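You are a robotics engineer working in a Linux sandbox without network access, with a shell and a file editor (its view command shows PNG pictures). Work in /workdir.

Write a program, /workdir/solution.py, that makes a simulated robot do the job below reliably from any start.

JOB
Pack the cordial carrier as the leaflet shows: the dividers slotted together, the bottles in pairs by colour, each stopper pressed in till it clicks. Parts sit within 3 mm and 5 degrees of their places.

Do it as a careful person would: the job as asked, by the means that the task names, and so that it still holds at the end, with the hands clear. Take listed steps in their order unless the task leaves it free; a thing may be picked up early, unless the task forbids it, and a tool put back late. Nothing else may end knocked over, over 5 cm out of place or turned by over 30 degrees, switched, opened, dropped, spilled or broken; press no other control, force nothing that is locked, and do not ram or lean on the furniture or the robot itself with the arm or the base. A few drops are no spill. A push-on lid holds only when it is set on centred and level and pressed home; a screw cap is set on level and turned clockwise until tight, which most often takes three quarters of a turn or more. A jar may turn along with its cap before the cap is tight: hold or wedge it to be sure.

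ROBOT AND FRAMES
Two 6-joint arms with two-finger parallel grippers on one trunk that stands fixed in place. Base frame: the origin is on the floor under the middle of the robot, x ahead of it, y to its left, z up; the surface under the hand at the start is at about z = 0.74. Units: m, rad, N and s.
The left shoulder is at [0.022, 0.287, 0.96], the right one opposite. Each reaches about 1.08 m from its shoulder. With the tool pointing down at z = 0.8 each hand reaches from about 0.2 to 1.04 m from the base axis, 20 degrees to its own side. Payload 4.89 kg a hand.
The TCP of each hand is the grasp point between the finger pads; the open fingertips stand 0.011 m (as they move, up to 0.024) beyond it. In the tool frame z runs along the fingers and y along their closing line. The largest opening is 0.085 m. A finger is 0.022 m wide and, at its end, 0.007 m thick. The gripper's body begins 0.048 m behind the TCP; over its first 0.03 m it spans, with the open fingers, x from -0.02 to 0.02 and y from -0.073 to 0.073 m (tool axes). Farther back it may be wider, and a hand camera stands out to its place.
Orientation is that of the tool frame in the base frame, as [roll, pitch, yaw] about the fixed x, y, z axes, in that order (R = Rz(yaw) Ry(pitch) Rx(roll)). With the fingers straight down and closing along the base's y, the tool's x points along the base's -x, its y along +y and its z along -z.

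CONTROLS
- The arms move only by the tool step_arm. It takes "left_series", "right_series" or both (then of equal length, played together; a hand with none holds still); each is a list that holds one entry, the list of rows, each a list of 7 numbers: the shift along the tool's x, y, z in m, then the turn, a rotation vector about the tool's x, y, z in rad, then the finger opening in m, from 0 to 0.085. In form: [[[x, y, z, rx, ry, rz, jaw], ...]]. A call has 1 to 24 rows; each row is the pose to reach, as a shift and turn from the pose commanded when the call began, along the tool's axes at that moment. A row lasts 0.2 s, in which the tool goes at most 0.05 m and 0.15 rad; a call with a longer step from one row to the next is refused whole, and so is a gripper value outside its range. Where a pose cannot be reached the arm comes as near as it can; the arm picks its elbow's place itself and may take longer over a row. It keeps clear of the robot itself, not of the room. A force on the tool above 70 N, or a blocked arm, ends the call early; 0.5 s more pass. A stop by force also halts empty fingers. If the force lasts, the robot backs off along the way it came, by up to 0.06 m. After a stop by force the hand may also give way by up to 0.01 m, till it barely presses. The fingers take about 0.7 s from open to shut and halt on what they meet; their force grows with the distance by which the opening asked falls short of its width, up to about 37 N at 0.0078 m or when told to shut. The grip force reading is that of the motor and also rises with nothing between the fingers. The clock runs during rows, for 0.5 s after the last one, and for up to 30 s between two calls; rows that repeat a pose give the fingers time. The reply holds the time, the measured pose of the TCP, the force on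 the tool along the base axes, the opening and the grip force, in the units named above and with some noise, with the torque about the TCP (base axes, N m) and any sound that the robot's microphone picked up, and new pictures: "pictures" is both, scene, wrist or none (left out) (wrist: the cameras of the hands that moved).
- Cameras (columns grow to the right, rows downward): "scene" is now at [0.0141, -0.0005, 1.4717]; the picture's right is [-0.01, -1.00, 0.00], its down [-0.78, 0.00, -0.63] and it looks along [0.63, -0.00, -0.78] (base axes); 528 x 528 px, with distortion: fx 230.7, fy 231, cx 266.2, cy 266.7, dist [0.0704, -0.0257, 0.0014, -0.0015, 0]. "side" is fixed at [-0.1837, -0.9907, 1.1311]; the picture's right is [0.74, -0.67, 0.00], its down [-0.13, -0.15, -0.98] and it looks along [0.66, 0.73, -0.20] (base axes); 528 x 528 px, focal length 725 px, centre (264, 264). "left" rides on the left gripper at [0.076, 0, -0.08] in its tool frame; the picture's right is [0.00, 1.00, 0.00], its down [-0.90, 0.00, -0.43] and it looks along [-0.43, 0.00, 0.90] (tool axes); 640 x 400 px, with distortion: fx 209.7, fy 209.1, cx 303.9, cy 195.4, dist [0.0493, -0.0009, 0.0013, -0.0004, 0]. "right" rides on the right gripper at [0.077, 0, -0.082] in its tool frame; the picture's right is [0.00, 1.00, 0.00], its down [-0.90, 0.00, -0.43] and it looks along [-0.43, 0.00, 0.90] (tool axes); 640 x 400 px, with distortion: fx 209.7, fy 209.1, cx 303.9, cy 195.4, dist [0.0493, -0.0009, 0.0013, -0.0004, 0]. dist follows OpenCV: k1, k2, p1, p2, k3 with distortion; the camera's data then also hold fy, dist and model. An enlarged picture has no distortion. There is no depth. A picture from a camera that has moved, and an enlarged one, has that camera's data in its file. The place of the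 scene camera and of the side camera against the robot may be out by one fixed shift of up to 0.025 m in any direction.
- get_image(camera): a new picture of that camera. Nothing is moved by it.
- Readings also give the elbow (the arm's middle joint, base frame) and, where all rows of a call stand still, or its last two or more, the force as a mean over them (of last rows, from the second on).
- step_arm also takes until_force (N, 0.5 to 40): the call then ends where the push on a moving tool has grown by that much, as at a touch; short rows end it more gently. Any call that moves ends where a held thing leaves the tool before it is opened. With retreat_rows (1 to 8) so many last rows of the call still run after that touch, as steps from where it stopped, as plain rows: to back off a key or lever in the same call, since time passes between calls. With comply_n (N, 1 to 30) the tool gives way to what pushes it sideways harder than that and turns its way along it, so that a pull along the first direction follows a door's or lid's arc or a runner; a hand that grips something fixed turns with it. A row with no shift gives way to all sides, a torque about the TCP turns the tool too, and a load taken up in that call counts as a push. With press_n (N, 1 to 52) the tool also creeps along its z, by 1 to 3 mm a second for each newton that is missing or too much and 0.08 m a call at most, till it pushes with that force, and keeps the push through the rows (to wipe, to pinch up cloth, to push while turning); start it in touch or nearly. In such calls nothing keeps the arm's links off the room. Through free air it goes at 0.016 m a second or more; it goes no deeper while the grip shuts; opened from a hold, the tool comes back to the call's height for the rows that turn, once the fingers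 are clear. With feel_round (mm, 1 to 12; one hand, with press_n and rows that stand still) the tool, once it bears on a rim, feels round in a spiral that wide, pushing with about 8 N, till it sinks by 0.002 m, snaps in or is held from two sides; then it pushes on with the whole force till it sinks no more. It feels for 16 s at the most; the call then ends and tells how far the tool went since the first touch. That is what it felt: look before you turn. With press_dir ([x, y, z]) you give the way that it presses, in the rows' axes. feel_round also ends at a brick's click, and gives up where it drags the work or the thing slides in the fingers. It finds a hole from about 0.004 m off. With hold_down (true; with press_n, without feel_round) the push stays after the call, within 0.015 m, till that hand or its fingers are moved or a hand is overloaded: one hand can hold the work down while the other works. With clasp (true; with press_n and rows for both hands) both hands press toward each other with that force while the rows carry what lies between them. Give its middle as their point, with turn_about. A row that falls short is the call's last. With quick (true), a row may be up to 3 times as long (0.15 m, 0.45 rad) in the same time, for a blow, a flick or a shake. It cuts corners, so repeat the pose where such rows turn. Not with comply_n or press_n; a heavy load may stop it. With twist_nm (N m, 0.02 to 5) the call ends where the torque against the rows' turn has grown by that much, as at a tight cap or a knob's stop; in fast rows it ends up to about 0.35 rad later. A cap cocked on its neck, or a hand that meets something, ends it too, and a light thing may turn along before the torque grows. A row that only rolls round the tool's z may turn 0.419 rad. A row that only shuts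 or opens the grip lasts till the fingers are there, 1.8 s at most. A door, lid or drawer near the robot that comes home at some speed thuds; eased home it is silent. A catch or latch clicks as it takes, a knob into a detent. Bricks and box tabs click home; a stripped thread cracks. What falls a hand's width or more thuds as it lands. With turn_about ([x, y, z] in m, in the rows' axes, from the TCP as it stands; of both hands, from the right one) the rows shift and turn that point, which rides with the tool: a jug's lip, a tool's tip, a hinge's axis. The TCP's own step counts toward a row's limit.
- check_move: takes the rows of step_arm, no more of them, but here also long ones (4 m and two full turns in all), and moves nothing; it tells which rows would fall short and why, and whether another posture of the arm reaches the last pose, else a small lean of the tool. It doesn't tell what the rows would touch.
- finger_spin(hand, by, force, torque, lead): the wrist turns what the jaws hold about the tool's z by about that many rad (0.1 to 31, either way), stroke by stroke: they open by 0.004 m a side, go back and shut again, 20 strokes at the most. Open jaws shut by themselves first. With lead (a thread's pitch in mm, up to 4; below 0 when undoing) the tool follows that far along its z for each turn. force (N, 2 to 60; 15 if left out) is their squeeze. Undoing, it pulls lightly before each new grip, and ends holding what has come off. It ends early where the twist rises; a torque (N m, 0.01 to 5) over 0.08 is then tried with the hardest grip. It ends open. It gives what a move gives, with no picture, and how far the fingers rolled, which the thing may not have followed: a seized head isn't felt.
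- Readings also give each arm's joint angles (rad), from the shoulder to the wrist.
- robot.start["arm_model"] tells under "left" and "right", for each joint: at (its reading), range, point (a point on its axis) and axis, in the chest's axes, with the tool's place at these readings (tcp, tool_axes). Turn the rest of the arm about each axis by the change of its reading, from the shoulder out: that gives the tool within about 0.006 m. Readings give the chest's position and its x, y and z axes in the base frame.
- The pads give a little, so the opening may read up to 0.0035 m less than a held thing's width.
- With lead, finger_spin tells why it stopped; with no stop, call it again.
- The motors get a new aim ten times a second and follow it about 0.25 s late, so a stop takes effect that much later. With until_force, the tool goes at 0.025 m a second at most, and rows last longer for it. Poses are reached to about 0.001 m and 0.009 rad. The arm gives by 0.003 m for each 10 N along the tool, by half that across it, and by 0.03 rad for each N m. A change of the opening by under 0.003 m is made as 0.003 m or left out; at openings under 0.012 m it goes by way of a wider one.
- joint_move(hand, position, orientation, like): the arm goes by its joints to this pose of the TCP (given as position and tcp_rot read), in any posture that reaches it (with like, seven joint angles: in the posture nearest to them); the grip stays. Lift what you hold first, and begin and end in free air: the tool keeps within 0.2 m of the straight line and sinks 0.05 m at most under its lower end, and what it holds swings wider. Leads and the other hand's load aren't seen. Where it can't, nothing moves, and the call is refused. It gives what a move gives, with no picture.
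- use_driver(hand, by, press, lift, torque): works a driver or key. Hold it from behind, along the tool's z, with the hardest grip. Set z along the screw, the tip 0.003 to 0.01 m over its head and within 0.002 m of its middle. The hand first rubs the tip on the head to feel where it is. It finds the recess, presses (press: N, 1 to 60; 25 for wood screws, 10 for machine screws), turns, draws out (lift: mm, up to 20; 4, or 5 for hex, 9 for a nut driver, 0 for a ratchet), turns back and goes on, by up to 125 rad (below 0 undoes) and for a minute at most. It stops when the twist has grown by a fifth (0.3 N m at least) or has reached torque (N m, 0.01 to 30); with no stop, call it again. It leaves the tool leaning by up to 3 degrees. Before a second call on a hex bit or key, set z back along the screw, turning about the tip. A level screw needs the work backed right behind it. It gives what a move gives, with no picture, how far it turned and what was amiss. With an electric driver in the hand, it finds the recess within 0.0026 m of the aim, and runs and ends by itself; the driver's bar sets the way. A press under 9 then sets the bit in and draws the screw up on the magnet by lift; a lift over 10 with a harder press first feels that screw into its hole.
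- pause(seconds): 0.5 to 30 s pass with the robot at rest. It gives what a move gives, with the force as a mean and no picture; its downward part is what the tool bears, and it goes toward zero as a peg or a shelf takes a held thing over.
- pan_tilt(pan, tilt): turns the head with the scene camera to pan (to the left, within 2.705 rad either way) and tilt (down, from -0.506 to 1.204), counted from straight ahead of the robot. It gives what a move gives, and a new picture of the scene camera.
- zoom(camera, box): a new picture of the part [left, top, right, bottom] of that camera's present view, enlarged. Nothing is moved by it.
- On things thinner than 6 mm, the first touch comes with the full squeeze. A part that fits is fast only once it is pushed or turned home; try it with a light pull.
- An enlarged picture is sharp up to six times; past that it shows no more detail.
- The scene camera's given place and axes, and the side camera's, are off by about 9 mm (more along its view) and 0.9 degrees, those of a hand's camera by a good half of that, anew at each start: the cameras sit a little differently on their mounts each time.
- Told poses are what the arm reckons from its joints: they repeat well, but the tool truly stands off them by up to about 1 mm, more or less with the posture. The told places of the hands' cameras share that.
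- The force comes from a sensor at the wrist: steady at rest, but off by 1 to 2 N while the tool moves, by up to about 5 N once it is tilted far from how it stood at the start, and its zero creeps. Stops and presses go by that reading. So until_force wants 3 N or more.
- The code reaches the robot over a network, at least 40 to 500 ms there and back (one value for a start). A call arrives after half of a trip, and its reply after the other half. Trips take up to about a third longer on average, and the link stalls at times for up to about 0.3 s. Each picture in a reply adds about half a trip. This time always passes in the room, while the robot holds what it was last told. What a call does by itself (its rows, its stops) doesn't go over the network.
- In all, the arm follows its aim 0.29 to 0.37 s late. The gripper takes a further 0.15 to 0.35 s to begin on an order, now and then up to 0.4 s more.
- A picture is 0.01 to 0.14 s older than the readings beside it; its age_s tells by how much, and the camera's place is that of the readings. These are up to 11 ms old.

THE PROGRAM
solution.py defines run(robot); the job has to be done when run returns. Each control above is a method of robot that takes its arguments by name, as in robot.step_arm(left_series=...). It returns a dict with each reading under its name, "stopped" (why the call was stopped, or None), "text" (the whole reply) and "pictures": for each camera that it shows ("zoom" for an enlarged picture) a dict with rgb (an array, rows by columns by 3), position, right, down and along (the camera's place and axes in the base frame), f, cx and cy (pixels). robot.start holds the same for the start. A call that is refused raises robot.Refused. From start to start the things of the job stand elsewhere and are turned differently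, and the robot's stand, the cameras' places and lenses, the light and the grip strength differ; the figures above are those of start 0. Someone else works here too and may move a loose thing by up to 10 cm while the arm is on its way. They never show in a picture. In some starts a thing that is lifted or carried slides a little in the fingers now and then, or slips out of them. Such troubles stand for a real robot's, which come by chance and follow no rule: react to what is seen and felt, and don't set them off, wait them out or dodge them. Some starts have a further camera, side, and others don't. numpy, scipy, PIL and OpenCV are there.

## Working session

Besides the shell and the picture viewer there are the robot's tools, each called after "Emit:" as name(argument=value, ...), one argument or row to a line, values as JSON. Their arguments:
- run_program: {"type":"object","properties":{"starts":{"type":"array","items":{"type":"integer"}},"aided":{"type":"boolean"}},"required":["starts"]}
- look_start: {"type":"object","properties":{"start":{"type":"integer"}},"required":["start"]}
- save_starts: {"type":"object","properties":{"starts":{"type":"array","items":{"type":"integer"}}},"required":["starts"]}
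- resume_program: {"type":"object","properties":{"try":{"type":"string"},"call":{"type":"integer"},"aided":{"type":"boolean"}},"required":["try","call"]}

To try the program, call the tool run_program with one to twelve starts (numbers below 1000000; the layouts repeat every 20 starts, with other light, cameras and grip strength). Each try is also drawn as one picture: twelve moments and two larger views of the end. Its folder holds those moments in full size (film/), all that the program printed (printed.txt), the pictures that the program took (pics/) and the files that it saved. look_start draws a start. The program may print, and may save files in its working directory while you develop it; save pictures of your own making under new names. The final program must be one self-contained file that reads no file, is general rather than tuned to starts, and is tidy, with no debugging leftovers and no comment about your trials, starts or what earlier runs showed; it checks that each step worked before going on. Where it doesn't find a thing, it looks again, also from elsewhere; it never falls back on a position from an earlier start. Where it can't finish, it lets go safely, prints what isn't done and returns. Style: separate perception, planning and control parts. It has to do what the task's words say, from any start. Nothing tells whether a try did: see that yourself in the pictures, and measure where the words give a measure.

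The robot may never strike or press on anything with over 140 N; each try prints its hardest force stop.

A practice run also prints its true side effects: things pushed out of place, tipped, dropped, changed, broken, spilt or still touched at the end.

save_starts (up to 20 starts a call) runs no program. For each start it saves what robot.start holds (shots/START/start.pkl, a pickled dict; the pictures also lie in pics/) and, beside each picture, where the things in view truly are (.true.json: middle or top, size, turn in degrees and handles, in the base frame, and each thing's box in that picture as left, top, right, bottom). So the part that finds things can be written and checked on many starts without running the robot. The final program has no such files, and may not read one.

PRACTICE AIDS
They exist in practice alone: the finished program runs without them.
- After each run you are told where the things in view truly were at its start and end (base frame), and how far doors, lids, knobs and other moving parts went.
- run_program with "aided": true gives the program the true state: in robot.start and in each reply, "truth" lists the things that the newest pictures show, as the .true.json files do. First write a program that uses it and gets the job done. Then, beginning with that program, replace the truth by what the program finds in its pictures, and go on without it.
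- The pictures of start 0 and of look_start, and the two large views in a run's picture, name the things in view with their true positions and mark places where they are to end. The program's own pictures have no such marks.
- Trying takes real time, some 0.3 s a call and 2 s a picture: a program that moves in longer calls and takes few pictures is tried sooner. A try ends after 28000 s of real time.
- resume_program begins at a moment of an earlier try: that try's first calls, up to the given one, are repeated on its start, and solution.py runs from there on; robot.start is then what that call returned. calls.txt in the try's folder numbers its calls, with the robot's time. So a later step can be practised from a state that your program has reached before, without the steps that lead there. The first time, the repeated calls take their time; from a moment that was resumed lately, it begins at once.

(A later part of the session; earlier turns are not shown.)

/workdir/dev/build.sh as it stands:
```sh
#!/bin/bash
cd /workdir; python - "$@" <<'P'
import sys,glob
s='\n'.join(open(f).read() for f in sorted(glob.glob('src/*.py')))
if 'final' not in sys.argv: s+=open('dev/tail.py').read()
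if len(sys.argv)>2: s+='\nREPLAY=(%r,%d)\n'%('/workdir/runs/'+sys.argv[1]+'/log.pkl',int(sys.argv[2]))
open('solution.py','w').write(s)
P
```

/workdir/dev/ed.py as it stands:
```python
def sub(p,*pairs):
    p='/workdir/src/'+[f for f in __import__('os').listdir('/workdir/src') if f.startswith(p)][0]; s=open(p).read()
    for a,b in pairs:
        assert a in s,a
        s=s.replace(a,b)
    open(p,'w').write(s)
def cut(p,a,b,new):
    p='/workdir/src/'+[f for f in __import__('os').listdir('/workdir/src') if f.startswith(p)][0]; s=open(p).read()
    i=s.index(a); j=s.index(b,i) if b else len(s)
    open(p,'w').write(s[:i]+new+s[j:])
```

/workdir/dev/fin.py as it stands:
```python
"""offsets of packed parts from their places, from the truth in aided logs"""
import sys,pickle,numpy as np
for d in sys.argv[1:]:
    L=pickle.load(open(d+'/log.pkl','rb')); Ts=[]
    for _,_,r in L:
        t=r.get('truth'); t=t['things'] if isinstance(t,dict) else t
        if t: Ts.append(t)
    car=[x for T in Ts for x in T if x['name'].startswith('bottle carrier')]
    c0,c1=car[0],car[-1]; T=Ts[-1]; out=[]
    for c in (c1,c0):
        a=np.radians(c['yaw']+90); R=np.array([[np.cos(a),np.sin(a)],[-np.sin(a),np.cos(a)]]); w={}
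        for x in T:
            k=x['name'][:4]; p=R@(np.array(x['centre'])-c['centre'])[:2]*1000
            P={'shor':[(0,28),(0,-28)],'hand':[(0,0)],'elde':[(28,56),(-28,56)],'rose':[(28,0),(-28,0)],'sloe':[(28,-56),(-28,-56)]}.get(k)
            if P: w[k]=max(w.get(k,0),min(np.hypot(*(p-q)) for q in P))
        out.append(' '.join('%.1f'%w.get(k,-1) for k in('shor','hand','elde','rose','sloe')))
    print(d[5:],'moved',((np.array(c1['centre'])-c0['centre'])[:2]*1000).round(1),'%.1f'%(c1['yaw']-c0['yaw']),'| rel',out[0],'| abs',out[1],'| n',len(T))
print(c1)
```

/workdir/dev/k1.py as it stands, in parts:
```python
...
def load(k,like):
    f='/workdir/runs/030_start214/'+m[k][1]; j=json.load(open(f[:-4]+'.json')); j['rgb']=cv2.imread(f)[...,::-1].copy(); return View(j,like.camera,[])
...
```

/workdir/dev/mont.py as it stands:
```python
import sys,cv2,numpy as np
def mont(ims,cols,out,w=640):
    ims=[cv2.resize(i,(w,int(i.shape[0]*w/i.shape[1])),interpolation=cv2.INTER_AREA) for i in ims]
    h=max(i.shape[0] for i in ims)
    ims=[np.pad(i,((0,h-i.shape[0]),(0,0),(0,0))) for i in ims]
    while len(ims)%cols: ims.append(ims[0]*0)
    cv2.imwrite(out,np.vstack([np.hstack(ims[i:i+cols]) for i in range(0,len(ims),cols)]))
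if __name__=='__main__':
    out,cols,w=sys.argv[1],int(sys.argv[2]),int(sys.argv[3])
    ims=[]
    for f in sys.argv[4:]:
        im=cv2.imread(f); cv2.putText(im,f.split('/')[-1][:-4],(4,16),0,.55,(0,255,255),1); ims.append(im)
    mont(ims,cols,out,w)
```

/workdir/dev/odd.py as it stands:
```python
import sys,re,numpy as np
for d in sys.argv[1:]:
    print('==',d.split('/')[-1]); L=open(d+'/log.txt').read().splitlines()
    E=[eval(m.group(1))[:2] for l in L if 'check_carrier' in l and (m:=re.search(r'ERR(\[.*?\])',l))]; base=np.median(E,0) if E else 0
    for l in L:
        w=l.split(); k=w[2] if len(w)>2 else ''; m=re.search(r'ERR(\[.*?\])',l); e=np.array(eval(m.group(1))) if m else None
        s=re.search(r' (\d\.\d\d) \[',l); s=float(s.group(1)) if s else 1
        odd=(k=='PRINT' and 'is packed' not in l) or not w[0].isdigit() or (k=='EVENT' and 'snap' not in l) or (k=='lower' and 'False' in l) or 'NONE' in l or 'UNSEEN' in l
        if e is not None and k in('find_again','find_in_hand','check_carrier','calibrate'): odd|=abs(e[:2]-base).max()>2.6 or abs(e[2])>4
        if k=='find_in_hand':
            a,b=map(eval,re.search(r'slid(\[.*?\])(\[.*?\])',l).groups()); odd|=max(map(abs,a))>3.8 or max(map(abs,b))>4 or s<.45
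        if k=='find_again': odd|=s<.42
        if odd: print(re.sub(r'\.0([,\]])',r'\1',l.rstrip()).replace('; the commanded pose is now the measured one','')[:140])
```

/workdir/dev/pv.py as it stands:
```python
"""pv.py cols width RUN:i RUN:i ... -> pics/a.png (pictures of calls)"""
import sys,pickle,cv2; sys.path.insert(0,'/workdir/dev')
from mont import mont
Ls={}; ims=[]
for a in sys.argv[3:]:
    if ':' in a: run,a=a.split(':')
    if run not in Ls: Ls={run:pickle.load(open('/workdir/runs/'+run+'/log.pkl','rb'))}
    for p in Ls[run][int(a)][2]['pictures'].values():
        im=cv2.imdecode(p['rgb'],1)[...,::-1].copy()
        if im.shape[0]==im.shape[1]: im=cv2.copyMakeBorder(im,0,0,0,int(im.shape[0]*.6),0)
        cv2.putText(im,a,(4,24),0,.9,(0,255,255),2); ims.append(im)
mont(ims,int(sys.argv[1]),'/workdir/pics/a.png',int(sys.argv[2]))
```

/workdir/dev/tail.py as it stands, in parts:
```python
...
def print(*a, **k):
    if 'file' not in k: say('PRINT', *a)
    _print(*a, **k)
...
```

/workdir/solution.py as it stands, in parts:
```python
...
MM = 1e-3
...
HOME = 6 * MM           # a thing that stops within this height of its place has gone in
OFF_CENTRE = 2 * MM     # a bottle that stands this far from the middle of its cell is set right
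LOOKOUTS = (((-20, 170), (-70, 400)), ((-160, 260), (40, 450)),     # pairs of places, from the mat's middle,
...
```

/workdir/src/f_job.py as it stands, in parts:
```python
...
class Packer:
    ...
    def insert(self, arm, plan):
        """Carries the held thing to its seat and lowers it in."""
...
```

Emit:
run_program(
  starts=[221,229,231,232,234,239],
  aided=true,
)

```text
start 221: the program ran to its end; ended at 1148 s after 610 calls; force stops 0; side effects: none; picture: runs/035_start221/film.png
truly, at the start (base frame, m): short divider middle [0.79, -0.2, 0.782], turned 0.0 degrees; short divider middle [0.79, -0.26, 0.782], turned 0.0 degrees; handle divider middle [0.925, -0.28, 0.818], turned -90.0 degrees; elderflower gift bottle middle [0.741, 0.351, 0.81], turned 94.0 degrees; elderflower gift bottle middle [0.76, 0.12, 0.81], turned -90.0 degrees; rosehip gift bottle middle [0.765, 0.188, 0.81], turned 162.0 degrees; rosehip gift bottle middle [0.892, 0.196, 0.81], turned -24.0 degrees; sloe gift bottle middle [0.85, 0.348, 0.81], turned -167.0 degrees; sloe gift bottle middle [0.87, 0.12, 0.81], turned -90.0 degrees; cork stopper middle [0.646, -0.417, 0.754], turned -41.0 degrees; cork stopper middle [0.676, -0.344, 0.754], turned 141.0 degrees; cork stopper middle [0.79, -0.399, 0.769], turned -90.0 degrees; cork stopper middle [0.79, -0.341, 0.769], turned -90.0 degrees; cork stopper middle [0.826, -0.438, 0.765], turned -174.0 degrees; cork stopper middle [0.898, -0.358, 0.763], turned -89.0 degrees; bottle carrier middle [0.82, -0.045, 0.786], turned -90.0 degrees
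truly, at the end (base frame, m): short divider middle [0.822, -0.018, 0.79], turned 0.0 degrees; short divider middle [0.822, -0.074, 0.79], turned 0.0 degrees; handle divider middle [0.822, -0.046, 0.826], turned -90.0 degrees; elderflower gift bottle middle [0.792, 0.011, 0.818], turned 66.0 degrees; elderflower gift bottle middle [0.849, 0.011, 0.818], turned -90.0 degrees; rosehip gift bottle middle [0.848, -0.045, 0.818], turned 148.0 degrees; rosehip gift bottle middle [0.793, -0.046, 0.818], turned -41.0 degrees; sloe gift bottle middle [0.849, -0.101, 0.818], turned 162.0 degrees; sloe gift bottle middle [0.793, -0.102, 0.818], turned -103.0 degrees; cork stopper middle [0.849, 0.011, 0.877], turned -10.0 degrees; cork stopper middle [0.848, -0.045, 0.877], turned 156.0 degrees; cork stopper middle [0.792, 0.011, 0.877], turned -60.0 degrees; cork stopper middle [0.793, -0.046, 0.877], turned -76.0 degrees; cork stopper middle [0.849, -0.101, 0.877], turned -99.0 degrees; cork stopper middle [0.793, -0.102, 0.877], turned -168.0 degrees
The carrier is packed.

start 229: the program ran to its end; ended at 1237 s after 646 calls; force stops 0; side effects: none; picture: runs/035_start229/film.png
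truly, at the start (base frame, m): short divider middle [0.74, -0.1, 0.782], turned 0.0 degrees; short divider middle [0.74, -0.16, 0.782], turned 0.0 degrees; handle divider middle [0.875, -0.18, 0.818], turned -90.0 degrees; elderflower gift bottle middle [0.694, 0.391, 0.81], turned -130.0 degrees; elderflower gift bottle middle [0.71, 0.22, 0.81], turned -90.0 degrees; rosehip gift bottle middle [0.71, 0.305, 0.81], turned -90.0 degrees; rosehip gift bottle middle [0.86, 0.293, 0.81], turned 73.0 degrees; sloe gift bottle middle [0.79, 0.407, 0.81], turned -93.0 degrees; sloe gift bottle middle [0.834, 0.202, 0.81], turned -62.0 degrees; cork stopper middle [0.63, -0.288, 0.755], turned 77.0 degrees; cork stopper middle [0.629, -0.232, 0.754], turned -139.0 degrees; cork stopper middle [0.74, -0.299, 0.769], turned -90.0 degrees; cork stopper middle [0.74, -0.241, 0.769], turned -90.0 degrees; cork stopper middle [0.844, -0.334, 0.765], turned 121.0 degrees; cork stopper middle [0.798, -0.241, 0.769], turned -90.0 degrees; bottle carrier middle [0.77, 0.055, 0.786], turned -90.0 degrees
truly, at the end (base frame, m): short divider middle [0.771, 0.082, 0.79], turned 0.0 degrees; short divider middle [0.771, 0.026, 0.79], turned 0.0 degrees; handle divider middle [0.771, 0.055, 0.826], turned -90.0 degrees; elderflower gift bottle middle [0.798, 0.11, 0.818], turned -156.0 degrees; elderflower gift bottle middle [0.742, 0.11, 0.818], turned -105.0 degrees; rosehip gift bottle middle [0.799, 0.055, 0.818], turned -112.0 degrees; rosehip gift bottle middle [0.743, 0.055, 0.818], turned 68.0 degrees; sloe gift bottle middle [0.742, -0.003, 0.818], turned -125.0 degrees; sloe gift bottle middle [0.799, -0.003, 0.818], turned -83.0 degrees; cork stopper middle [0.742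, -0.003, 0.877], turned -116.0 degrees; cork stopper middle [0.799, 0.055, 0.877], turned -138.0 degrees; cork stopper middle [0.799, -0.003, 0.877], turned -74.0 degrees; cork stopper middle [0.742, 0.11, 0.877], turned -62.0 degrees; cork stopper middle [0.798, 0.11, 0.877], turned 149.0 degrees; cork stopper middle [0.743, 0.055, 0.877], turned -76.0 degrees
The carrier is packed.

start 231: the program ran to its end; ended at 945 s after 586 calls; force stops 0; side effects: none; picture: runs/035_start231/film.png
truly, at the start (base frame, m): short divider middle [0.74, -0.25, 0.782], turned 0.0 degrees; short divider middle [0.74, -0.31, 0.782], turned 0.0 degrees; handle divider middle [0.875, -0.33, 0.818], turned -90.0 degrees; elderflower gift bottle middle [0.729, 0.253, 0.81], turned 45.0 degrees; elderflower gift bottle middle [0.711, 0.047, 0.81], turned -107.0 degrees; rosehip gift bottle middle [0.715, 0.143, 0.81], turned -145.0 degrees; rosehip gift bottle middle [0.816, 0.141, 0.81], turned 147.0 degrees; sloe gift bottle middle [0.849, 0.236, 0.81], turned -94.0 degrees; sloe gift bottle middle [0.82, 0.07, 0.81], turned -90.0 degrees; cork stopper middle [0.605, -0.473, 0.754], turned -62.0 degrees; cork stopper middle [0.625, -0.379, 0.754], turned 71.0 degrees; cork stopper middle [0.74, -0.449, 0.769], turned -90.0 degrees; cork stopper middle [0.74, -0.391, 0.769], turned -90.0 degrees; cork stopper middle [0.779, -0.504, 0.754], turned 37.0 degrees; cork stopper middle [0.798, -0.391, 0.769], turned -90.0 degrees; bottle carrier middle [0.77, -0.095, 0.786], turned -90.0 degrees
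truly, at the end (base frame, m): short divider middle [0.771, -0.066, 0.79], turned 0.0 degrees; short divider middle [0.771, -0.122, 0.79], turned 0.0 degrees; handle divider middle [0.771, -0.094, 0.826], turned -90.0 degrees; elderflower gift bottle middle [0.799, -0.037, 0.818], turned 31.0 degrees; elderflower gift bottle middle [0.743, -0.038, 0.818], turned -116.0 degrees; rosehip gift bottle middle [0.743, -0.093, 0.818], turned -160.0 degrees; rosehip gift bottle middle [0.799, -0.094, 0.818], turned 130.0 degrees; sloe gift bottle middle [0.743, -0.15, 0.818], turned -125.0 degrees; sloe gift bottle middle [0.799, -0.15, 0.818], turned -100.0 degrees; cork stopper middle [0.799, -0.037, 0.877], turned -30.0 degrees; cork stopper middle [0.799, -0.15, 0.877], turned 87.0 degrees; cork stopper middle [0.743, -0.15, 0.877], turned -73.0 degrees; cork stopper middle [0.743, -0.093, 0.877], turned -55.0 degrees; cork stopper middle [0.799, -0.094, 0.877], turned 66.0 degrees; cork stopper middle [0.743, -0.038, 0.877], turned -61.0 degrees
The carrier is packed.

start 232: the program ran to its end; ended at 1416 s after 705 calls; force stops 0; side effects: none; picture: runs/035_start232/film.png
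truly, at the start (base frame, m): short divider middle [0.74, -0.2, 0.782], turned 0.0 degrees; short divider middle [0.74, -0.26, 0.782], turned 0.0 degrees; handle divider middle [0.875, -0.28, 0.818], turned -90.0 degrees; elderflower gift bottle middle [0.685, 0.321, 0.81], turned 58.0 degrees; elderflower gift bottle middle [0.69, 0.124, 0.81], turned 8.0 degrees; rosehip gift bottle middle [0.697, 0.22, 0.81], turned -60.0 degrees; rosehip gift bottle middle [0.788, 0.213, 0.81], turned 166.0 degrees; sloe gift bottle middle [0.821, 0.427, 0.763], turned 1.0 degrees; sloe gift bottle middle [0.8, 0.098, 0.81], turned 139.0 degrees; cork stopper middle [0.709, -0.443, 0.765], turned 28.0 degrees; cork stopper middle [0.619, -0.383, 0.754], turned -143.0 degrees; cork stopper middle [0.74, -0.399, 0.769], turned -90.0 degrees; cork stopper middle [0.74, -0.341, 0.769], turned -90.0 degrees; cork stopper middle [0.827, -0.454, 0.754], turned 111.0 degrees; cork stopper middle [0.829, -0.338, 0.765], turned 3.0 degrees; bottle carrier middle [0.77, -0.045, 0.786], turned -90.0 degrees
truly, at the end (base frame, m): short divider middle [0.771, -0.016, 0.79], turned 0.0 degrees; short divider middle [0.771, -0.072, 0.79], turned 0.0 degrees; handle divider middle [0.772, -0.044, 0.826], turned -90.0 degrees; elderflower gift bottle middle [0.743, 0.01, 0.818], turned 56.0 degrees; elderflower gift bottle middle [0.799, 0.012, 0.818], turned 6.0 degrees; rosehip gift bottle middle [0.799, -0.044, 0.818], turned -76.0 degrees; rosehip gift bottle middle [0.744, -0.044, 0.818], turned 149.0 degrees; sloe gift bottle middle [0.743, -0.101, 0.818], turned -125.0 degrees; sloe gift bottle middle [0.798, -0.1, 0.818], turned 124.0 degrees; cork stopper middle [0.798, -0.1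, 0.877], turned 88.0 degrees; cork stopper middle [0.799, 0.012, 0.877], turned -128.0 degrees; cork stopper middle [0.743, -0.101, 0.877], turned -73.0 degrees; cork stopper middle [0.744, -0.044, 0.877], turned -73.0 degrees; cork stopper middle [0.743, 0.01, 0.877], turned 143.0 degrees; cork stopper middle [0.799, -0.044, 0.877], turned 17.0 degrees
near yellow bottle: the yellow bottle slipped out of the fingers
The carrier is packed.

start 234: the program ran to its end; ended at 1157 s after 722 calls; force stops 0; side effects: none; picture: runs/035_start234/film.png
truly, at the start (base frame, m): short divider middle [0.79, -0.15, 0.782], turned 0.0 degrees; short divider middle [0.79, -0.21, 0.782], turned 0.0 degrees; handle divider middle [0.925, -0.23, 0.818], turned -90.0 degrees; elderflower gift bottle middle [0.76, 0.34, 0.81], turned -90.0 degrees; elderflower gift bottle middle [0.76, 0.17, 0.81], turned -90.0 degrees; rosehip gift bottle middle [0.76, 0.255, 0.81], turned -90.0 degrees; rosehip gift bottle middle [0.87, 0.255, 0.81], turned -90.0 degrees; sloe gift bottle middle [0.888, 0.323, 0.81], turned -135.0 degrees; sloe gift bottle middle [0.87, 0.17, 0.81], turned -90.0 degrees; cork stopper middle [0.671, -0.398, 0.754], turned 97.0 degrees; cork stopper middle [0.67, -0.293, 0.754], turned -124.0 degrees; cork stopper middle [0.805, -0.441, 0.752], turned -173.0 degrees; cork stopper middle [0.79, -0.291, 0.769], turned -90.0 degrees; cork stopper middle [0.868, -0.421, 0.751], turned 27.0 degrees; cork stopper middle [0.848, -0.291, 0.769], turned -90.0 degrees
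truly, at the end (base frame, m): short divider middle [0.821, 0.034, 0.79], turned 0.0 degrees; short divider middle [0.82, -0.022, 0.79], turned 0.0 degrees; handle divider middle [0.82, 0.007, 0.826], turned -90.0 degrees; elderflower gift bottle middle [0.849, 0.062, 0.818], turned -106.0 degrees; elderflower gift bottle middle [0.793, 0.064, 0.818], turned -84.0 degrees; rosehip gift bottle middle [0.846, 0.006, 0.818], turned -112.0 degrees; rosehip gift bottle middle [0.792, 0.006, 0.818], turned -115.0 degrees; sloe gift bottle middle [0.791, -0.05, 0.818], turned -152.0 degrees; sloe gift bottle middle [0.848, -0.049, 0.818], turned -107.0 degrees; cork stopper middle [0.846, 0.006, 0.877], turned 95.0 degrees; cork stopper middle [0.849, 0.062, 0.877], turned -95.0 degrees; cork stopper middle [0.791, -0.05, 0.877], turned 144.0 degrees; cork stopper middle [0.848, -0.049, 0.877], turned -179.0 degrees; cork stopper middle [0.792, 0.006, 0.877], turned 162.0 degrees; cork stopper middle [0.793, 0.064, 0.877], turned -62.0 degrees
near red bottle: the red bottle slipped out of the fingers
stopper of the far purple bottle: the stopper slipped out of the fingers
The carrier is packed.

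start 239: the program ran to its end; ended at 1655 s after 1077 calls; force stops 0; side effects: none; picture: runs/035_start239/film.png
truly, at the start (base frame, m): short divider middle [0.79, -0.15, 0.782], turned 0.0 degrees; short divider middle [0.79, -0.21, 0.782], turned 0.0 degrees; handle divider middle [0.925, -0.23, 0.818], turned -90.0 degrees; elderflower gift bottle middle [0.775, 0.473, 0.763], turned -179.0 degrees; elderflower gift bottle middle [0.744, 0.192, 0.81], turned -4.0 degrees; rosehip gift bottle middle [0.76, 0.255, 0.81], turned -90.0 degrees; rosehip gift bottle middle [0.87, 0.255, 0.81], turned -90.0 degrees; sloe gift bottle middle [0.87, 0.34, 0.81], turned -90.0 degrees; sloe gift bottle middle [0.87, 0.17, 0.81], turned -90.0 degrees; cork stopper middle [0.699, -0.324, 0.765], turned 158.0 degrees; cork stopper middle [0.669, -0.249, 0.754], turned -30.0 degrees; cork stopper middle [0.799, -0.39, 0.765], turned 95.0 degrees; cork stopper middle [0.79, -0.291, 0.769], turned -90.0 degrees; cork stopper middle [0.848, -0.349, 0.769], turned -90.0 degrees; cork stopper middle [0.848, -0.291, 0.769], turned -90.0 degrees; bottle carrier middle [0.82, 0.005, 0.786], turned -90.0 degrees
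truly, at the end (base frame, m): short divider middle [0.821, 0.034, 0.79], turned 0.0 degrees; short divider middle [0.814, -0.044, 0.829], turned -5.0 degrees; handle divider middle [0.925, -0.23, 0.818], turned -90.0 degrees; elderflower gift bottle middle [0.775, 0.473, 0.763], turned -179.0 degrees; elderflower gift bottle middle [0.744, 0.192, 0.81], turned -4.0 degrees; rosehip gift bottle middle [0.76, 0.255, 0.81], turned -90.0 degrees; rosehip gift bottle middle [0.87, 0.255, 0.81], turned -90.0 degrees; sloe gift bottle middle [0.87, 0.34, 0.81], turned -90.0 degrees; sloe gift bottle middle [0.87, 0.17, 0.81], turned -90.0 degrees; cork stopper middle [0.699, -0.324, 0.765], turned 158.0 degrees; cork stopper middle [0.669, -0.249, 0.754], turned -30.0 degrees; cork stopper middle [0.799, -0.39, 0.765], turned 95.0 degrees; cork stopper middle [0.79, -0.291, 0.769], turned -90.0 degrees; cork stopper middle [0.848, -0.349, 0.769], turned -90.0 degrees; cork stopper middle [0.848, -0.291, 0.769], turned -90.0 degrees
right short divider: the short divider slipped out of the fingers
right short divider: no short divider that could be taken is in sight
right short divider: no short divider that could be taken is in sight
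right short divider: no short divider that could be taken is in sight
right short divider: no short divider that could be taken is in sight
right short divider: no short divider that could be taken is in sight
right short divider: no short divider that could be taken is in sight
right short divider: no short divider that could be taken is in sight
right short divider: no short divider that could be taken is in sight
Not done: right short divider, handle divider, far yellow bottle, near yellow bottle, far red bottle, near red bottle, far purple bottle, near purple bottle, stopper of the far yellow bottle, stopper of the far red bottle, stopper of the far purple bottle, stopper of the near yellow bottle, stopper of the near red bottle, stopper of the near purple bottle
```

```bash
cd /workdir; for r in 232 234 239; do echo == $r; grep -n -B5 -m2 "PRINT.*slipped" runs/035_start$r/log.txt | cut -c1-170; done; echo; for f in runs/*/printed.txt; do n=$(grep -c "slipped out" $f); [ $n -gt 0 ] && echo "$f: $(grep 'slipped out' $f | sed 's/.*: the //; s/ slipped.*//' | tr '\n' ',') => $(grep -E 'packed|Not done' $f | cut -c1-40)"; done; ls runs | wc -l
```

```text
== 232
61-222 432 find_again yellow 0.90 [797.7,12.4,818.8] t0 ERR[-0.3,0.4,0.8] T0 moved[-0.6,0.3,-0.1] fill 0.46 
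62-222 432 check_mouth far_yello off[-0.6,0.3] true[0.0,1.0] free 
63-222 432 plan_step near yellow bottle left [1.0,-0.0,0.0]>[-30.0,-0.0,0.0] cost 0.1 
64-226 440 find_again yellow 0.75 [685.1,321.6,810.9] t0 ERR[0.1,0.6,0.9] T0 moved[-0.3,0.3,-0.0] fill 0.85 
65-232 454 EVENT [] stopped in row 5 (left hand): the held thing left the tool; the commanded pose is now the measured one
66:234 458 PRINT near yellow bottle: the yellow bottle slipped out of the fingers
== 234
85-314 485 find_again red bo 0.89 [847.0,4.5,819.4] t0 ERR[1.0,-0.5,1.4] T0 moved[-1.7,-0.1,-0.1] fill 0.11 
86-314 485 check_mouth far_red_b off[-1.7,-0.1] true[-2.0,-1.0] free 
87-314 485 plan_step near red bottle left [14.0,-8.0,0.0]>[-0.0,-8.0,0.0] cost 0.3 
88-318 491 find_again red bo 0.63 [871.6,253.9,811.5] t0 ERR[1.6,-1.1,1.5] T0 moved[0.2,0.0,-0.0] fill 0.65 
89-323 501 EVENT [] stopped in row 2 (left hand): the held thing left the tool; the commanded pose is now the measured one
90:325 504 PRINT near red bottle: the red bottle slipped out of the fingers
--
144-505 804 EVENT ['heard: snap'] stopped in row 17 (right hand): the force on the tool changed by as much as was asked; the commanded pose now lies on the row's li
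145-505 804 feel True 32 F[-1.6, -0.6, 4.5] 
146-506 806 plan_step stopper of the far purple bottle right [-17.0,-0.0,0.0]>[-0.0,-0.0,0.0] cost 2.4 
147-511 816 find_again stoppe 0.85 [790.7,-291.4,769.6] t0 ERR[0.7,-0.4,0.6] T0 moved[-0.2,0.5,-0.1] fill 0.88 
148-520 832 EVENT [] stopped in row 5 (right hand): the held thing left the tool; the commanded pose is now the measured one
149:522 835 PRINT stopper of the far purple bottle: the stopper slipped out of the fingers
== 239
39-132 189 check_carrier carrie 0.80 [820.7,5.6,787.6] t0 ERR[0.7,0.6,1.6] T0[0.2] 
40-138 202 lower True [1.2,0.8,-0.7] 
41-141 206 plan_step right short divider right [0.0,-0.0,0.0]>[0.0,-0.0,0.0] cost 0.1 
42-145 211 find_again short  0.91 [790.7,-210.0,783.6] t0 ERR[0.7,0.0,1.6] T0 moved[-0.4,-0.6,-0.0] fill 0.91 
43-154 228 EVENT [] stopped in row 7 (right hand): the held thing left the tool; the commanded pose is now the measured one
44:156 231 PRINT right short divider: the short divider slipped out of the fingers

runs/010_start4/printed.txt: stopper, => The carrier is packed.
runs/011_start3/printed.txt: short divider, => The carrier is packed.
runs/014_start14/printed.txt: stopper, => The carrier is packed.
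runs/015_start21/printed.txt: yellow bottle, => The carrier is packed.
runs/015_start39/printed.txt: short divider, => The carrier is packed.
runs/017_start44/printed.txt: stopper, => Not done: stopper of the near purple bot
runs/017_start48/printed.txt: purple bottle, => The carrier is packed.
runs/020_start44/printed.txt: short divider, => The carrier is packed.
runs/020_start53/printed.txt: short divider,stopper, => The carrier is packed.
runs/020_start72/printed.txt: stopper, => The carrier is packed.
runs/026_start104/printed.txt: yellow bottle,red bottle, => The carrier is packed.
runs/028_start142/printed.txt: stopper, => The carrier is packed.
runs/035_start232/printed.txt: yellow bottle, => The carrier is packed.
runs/035_start234/printed.txt: red bottle,stopper, => The carrier is packed.
runs/035_start239/printed.txt: short divider, => Not done: right short divider, handle di
147
```

```bash
cd /workdir && python dev/calls.py 035_start239 149 162 | cut -c1-210; python - <<'E'
import pickle
L=pickle.load(open('/workdir/runs/035_start239/log.pkl','rb'))
for i in range(156,175):
    t=L[i][2].get('truth'); t=t['things'] if isinstance(t,dict) else t
    s=[x for x in t or [] if x['name'].startswith('short')]
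    if s: print(i,s); break
E
python - <<'E'
import cv2,glob,sys
sys.path.insert(0,'/workdir/dev')
from mont import mont
f=sorted(glob.glob('/workdir/runs/035_start239/film/*.png'))[-1]
im=cv2.imread(f); print(im.shape); h=im.shape[0]
cv2.imwrite('/workdir/pics/a.png',cv2.resize(im[int(h*.45):int(h*.68),int(h*.38):int(h*.66)],None,fx=4,fy=4,interpolation=cv2.INTER_CUBIC))
E
```

```text
149 r 2  aim [ 0.791 -0.209  0.818] [ 0.5  0.  -0.2] err [0. 0. 0.] 0.0 w20 F [-0. -0.  0.]   ["right joints allow a turn about the tool's z of: [2.967, -3.142]"]
150 r 2  aim [ 0.791 -0.209  0.818] [ 0.5  0.  -0.2] err [ 0.  -0.1  0. ] 0.1 w6 F [-0. -1.  0.]   ["right joints allow a turn about the tool's z of: [2.967, -3.142]"]
151 r 4  aim [ 0.791 -0.21   0.838] [ 0.4  0.  -0.2] err [ 0.   0.1 -0.4] 0.1 w6 F [ 0.  0. -1.]   ["right joints allow a turn about the tool's z of: [2.967, -3.142]"]
152 r 5  aim [ 0.791 -0.209  0.961] [ 0.5  0.  -0.2] err [-0.5 -0.3 -0.4] 0.1 w6 F [-0. -0. -0.]   ["right joints allow a turn about the tool's z of: [2.967, -3.142]"]
153 r 7  aim [ 0.821 -0.022  0.961] [ 0.2 -0.   0. ] err [ 0.4  0.7 -0.1] 0.4 w0 F [-0.  0. -0.]  stopped in row 7  ["right joints allow a turn about the tool's z of: [2.618, -3.316]"]
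154 pause {'seconds': 1}
155 r 2  aim [ 0.821 -0.022  0.961] [-0.1  0.1 -0.3] err [0. 0. 0.] 0.0 w20 F [-0. -0. -0.]   ["right joints allow a turn about the tool's z of: [2.618, -3.316]"]
156 r 4  aim [ 0.817 -0.024  1.036] [-0.1  0.1 -0.3] err [ 0.1 -0.4 -0.6] 0.1 w20 F [0. 0. 0.]   ["right joints allow a turn about the tool's z of: [2.618, -3.316]"]
157 r 6  aim [ 0.835 -0.161  1.036] [ 0.  0. -0.] err [-0.6  0.1  1. ] 0.1 w20 F [-0.  0. -1.]   ["right joints allow a turn about the tool's z of: [2.793, -3.142]"]
158 r 2  aim [ 0.834 -0.161  1.037] [-0.1  0.1 -0.1] err [-0.1  0.3 -0.2] 0.1 w85 F [-0.  1. -1.]   ["right joints allow a turn about the tool's z of: [2.793, -3.142]"]
159 zoom {'camera': 'right', 'box': [106, 11, 498, 256]}
160 r 9  aim [ 0.785 -0.391  1.037] [0. 0. 0.] err [ 0.6 -0.5 -0.6] 0.3 w85 F [ 0.  0. -0.]   ["right joints allow a turn about the tool's z of: [3.142, -2.793]"]
161 r 2  aim [ 0.785 -0.391  1.036] [0. 0. 0.] err [ 0.7 -0.2  0.2] 0.2 w85 F [ 0. -0. -0.]   ["right joints allow a turn about the tool's z of: [3.142, -2.793]"]
162 zoom {'camera': 'right', 'box': [105, 11, 498, 256]}
156 [{'name': 'short divider', 'centre': [0.821, 0.034, 0.79], 'size': [0.112, 0.006, 0.062], 'yaw': 0.0, 'tilt': 0, 'foot_top_z': [0.759, 0.821]}, {'name': 'short divider', 'centre': [0.814, -0.044, 0.829], 'size': [0.112, 0.006, 0.062], 'yaw': -5.0, 'tilt': 35, 'foot_top_z': [0.775, 0.883]}]
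(400, 640, 3)
```

View /workdir/pics/a.png

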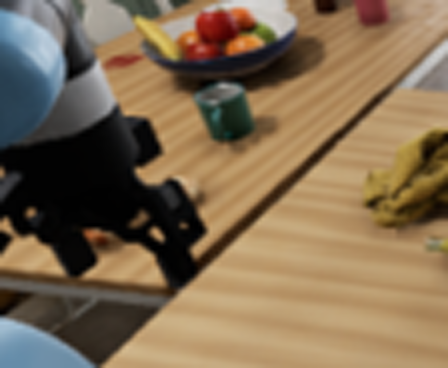

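```bash
cd /workdir && cat > dev/probe.py <<'E'
import numpy as np, cv2
def run(robot):
    r = robot.zoom(camera='scene', box=[222, 255, 310, 343])
    cv2.imwrite('head.png', r['pictures']['zoom']['rgb'][..., ::-1])
E
python dev/pv.py 2 520 035_start239:159 162; python - <<'E'
import pickle
L=pickle.load(open('/workdir/runs/035_start239/log.pkl','rb'))
print([(i,L[i][1]) for i in range(140,400) if L[i][0] in('zoom','get_image') and L[i][1]['camera']=='scene'][:5])
E
for r in 011_start3 015_start39 020_start44 020_start53; do echo == $r; grep -A14 -m1 "PRINT.*short divider slipped" runs/$r/log.txt | grep -E "PRINT|examine short|plan_step" | cut -c1-150; done
```

```text
[]
== 011_start3
125 186 PRINT left short divider: the short divider slipped out of the fingers
142 208 examine short  0.62 [590.5,-160.8,783.1] t0 ERR[0.5,-0.8,1.1] T0
142 208 examine short  0.70 [591.0,-100.5,782.6] t0 ERR[1.0,-0.5,0.6] T0
166 240 plan_step left short divider right [0.0,-0.0,0.0]>[0.0,-0.0,0.0] cost 0.9 
== 015_start39
159 244 PRINT right short divider: the short divider slipped out of the fingers
161 247 PRINT right short divider: the right hand was stopped: stopped in row 3 (right hand): the held thing left the tool; the commanded pose is now 
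176 268 examine short  0.59 [790.5,-211.5,781.1] t0 ERR[0.5,-1.5,-0.9] T0
== 020_start44
148 266 PRINT right short divider: the short divider slipped out of the fingers
163 291 examine short  0.60 [591.6,-310.3,782.5] t0 ERR[1.6,-0.3,0.5] T0
183 320 plan_step right short divider right [0.0,-0.0,0.0]>[0.0,-0.0,0.0] cost 0.1 
== 020_start53
129 194 PRINT left short divider: the short divider slipped out of the fingers
146 216 examine short  0.58 [640.6,-208.8,781.8] t0 ERR[0.6,1.2,-0.2] T0
146 216 examine short  0.63 [641.0,-149.2,782.3] t0 ERR[1.0,0.8,0.3] T0
166 244 plan_step left short divider right [0.0,-0.0,0.0]>[0.0,-0.0,0.0] cost 0.4 
```

View /workdir/pics/a.png

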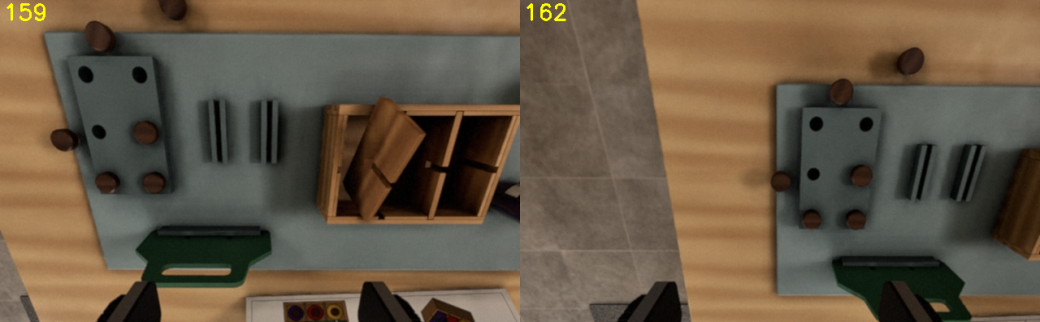

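```bash
cd /workdir && python dev/odd.py runs/035_start2{21,29,31,32,34} 2>&1 | cut -c1-170 | head -30; python dev/fin.py runs/035_start2{21,29,31,32,34} 2>&1 | cut -c1-120 | head -6; grep -h "check_carrier" runs/035_start2{21,29,31,32,34}/log.txt | grep -c UNSEEN; bash dev/build.sh final && cp solution.py dev/final_v3.py; grep -nE "truth|open\(|pickle|import time|trial|start [0-9]|TODO|debug" solution.py; awk 'length>120' solution.py | wc -l; python -c "import ast;ast.parse(open('solution.py').read())"; tail -3 solution.py
```

```text
== 035_start221
267 473 find_in_hand red bo 0.69 [858.5,-47.1,909.4] t0 ERR[4.5,-1.1,0.4] T1 slid[0,-0.1,-0.5][-0.1,0.4,0.2]
589 1098 find_in_hand stoppe 0.76 [796.7,-102.4,945.1] t1 ERR[4.7,-1.4,1.1] T1 slid[0.6,-0.1,-1.1][-0.2,-0.6,0.1] (3s)
592 1105 find_in_hand stoppe 0.73 [797.7,-103.3,920.5] t2 ERR[4.7,-1.3,1.5] T1 slid[0.2,0,-0.5][-0.1,1.2,0.1]
== 035_start229
== 035_start231
126 177 find_in_hand short  0.87 [770.5,-64.4,918.4] t0 ERR[0.5,0.6,0.4] T0 slid[1,0.1,-7.5][-0.4,0.2,0]
== 035_start232
232 454 EVENT [] stopped in row 5 (left hand): the held thing left the tool
234 458 PRINT near yellow bottle: the yellow bottle slipped out of the fingers
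== 035_start234
165 246 lower False [0.6,-1.2,55.1]
211 315 lower False [0.4,1,54.8]
323 501 EVENT [] stopped in row 2 (left hand): the held thing left the tool
325 504 PRINT near red bottle: the red bottle slipped out of the fingers
520 832 EVENT [] stopped in row 5 (right hand): the held thing left the tool
522 835 PRINT stopper of the far purple bottle: the stopper slipped out of the fingers
642 1022 find_again red bo 0.68 [788.9,4.7,819.2] t0 ERR[-3.1,-1.3,1.2] T0 moved[-4.5,-1,-0.5] fill 0.62
646 1030 lower False [-0.5,0.1,11.9]
649 1031 find_again red bo 0.70 [789.8,4.9,819] t0 ERR[-2.2,-1.1,1] T0 moved[0.9,0.3,-0.2] fill 0.66
688 1099 lower False [-0.1,0.5,12.3]
696 1110 lower False [0.5,-0.2,12.4]
704 1120 lower False [0.4,-0.2,12.7]
035_start221 moved [ 2. -1.] 0.0 | rel 0.0 0.0 2.2 2.2 1.4 | abs 2.2 2.2 1.0 1.4 1.4 | n 15
035_start229 moved [1. 0.] 0.0 | rel 1.0 0.0 1.4 0.0 2.2 | abs 1.4 1.0 1.0 1.0 2.2 | n 15
035_start231 moved [1. 1.] 0.0 | rel 0.0 0.0 1.0 1.0 0.0 | abs 1.4 1.4 2.2 2.2 1.4 | n 15
035_start232 moved [1. 1.] 0.0 | rel 0.0 1.0 2.0 1.0 1.0 | abs 1.4 2.2 1.4 2.2 1.0 | n 15
035_start234 moved [1. 1.] 0.0 | rel 1.0 1.4 2.0 3.0 2.0 | abs 1.4 2.0 3.2 2.2 2.0 | n 15
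{'name': 'bottle carrier', 'centre': [0.821, 0.006, 0.786], 'size': [0.18, 0.124, 0.07], 'yaw': -90.0, 'tilt': 0, 'foot_
0
0

def run(robot):
    Packer(robot).pack()
```

```bash
cd /workdir && cat > dev/offs.py <<'E'
import sys,pickle,re,numpy as np,glob,collections
R=[]
for run in sys.argv[1:]:
    try: L=pickle.load(open(run+'/log.pkl','rb'))
    except Exception: continue
    txt=open(run+'/log.txt').read()
    if 'is packed' not in txt: continue
    B=[];C=[]
    for n,kw,r in L[-45:]:
        t=r.get('truth'); t=t['things'] if isinstance(t,dict) else t
        for x in t or []:
            if x['name'].startswith('bottle carrier'): C=x['centre']
        if t and sum('gift' in x['name'] for x in t)==6: B=[x['centre'] for x in t if 'gift' in x['name']]
    if not B or not C: continue
    for row,x in(('far',28),('near',-28)):
        for col,y in(('yellow',56),('red',0),('purple',-56)):
            key=f'{row} {col} bottle'[:9].replace(' ','_')
            m=re.findall(r'check_mouth '+key+r' off\[(.*?),(.*?)\].*? free',txt)
            d=(np.array(B)-C)[:,:2]*1000-(x,y); d=d[np.linalg.norm(d,axis=1).argmin()]
            if m: R.append((*map(float,m[-1]),*d,len(m),x))
R=np.array(R); f=np.hypot(R[:,2],R[:,3]); m=np.hypot(R[:,0],R[:,1])
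print(len(R),'final',sorted(collections.Counter(f.round(1)).items()))
print('regrasps',collections.Counter(R[:,4]))
for a,b in((0,.5),(.5,1),(1,1.5),(1.5,2),(2,9)):
    k=(m>=a)&(m<b); print(a,b,k.sum(),k.any() and (f[k].mean().round(2),f[k].max().round(1)))
print('resid',(R[:,2:4]-R[:,:2]).mean(0).round(2),(R[:,2:4]-R[:,:2]).std(0).round(2))
print(R[f>2.5].round(1))
E
OMP_NUM_THREADS=1 timeout 560 python dev/offs.py runs/025_* runs/028_* runs/029_* runs/031_* runs/035_* | sed 's/np.float64//g'
```

```text
186 final [((0.0), 31), ((1.0), 76), ((1.4), 42), ((2.0), 12), ((2.2), 24), ((3.0), 1)]
regrasps Counter({(1.0): 172, (2.0): 9, (3.0): 3, (4.0): 2})
0 0.5 28 ((0.87), (2.2))
0.5 1 74 ((1.01), (2.2))
1 1.5 59 ((1.25), (2.2))
1.5 2 23 ((1.73), (3.0))
2 9 2 ((1.62), (2.2))
resid [0.23 0.05] [0.68 0.8 ]
[[-1.7 -0.1 -3.   0.   1.  28. ]]
```

```bash
cd /workdir/dev && python - <<'E'
from ed import *
sub('f',('OFF_CENTRE = 2 * MM     # a','OFF_CENTRE = 1.5 * MM   # a'))
E
cd .. && bash dev/build.sh final && cp solution.py dev/final_v3.py; grep -nE "truth|open\(|pickle|import time|trial|start [0-9]|TODO|debug" solution.py; awk 'length>120' solution.py | wc -l; grep -n OFF_CENTRE solution.py
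```

```text
0
1480:OFF_CENTRE = 1.5 * MM   # a bottle that stands this far from the middle of its cell is set right
1822:            if length(shift) < OFF_CENTRE:
```

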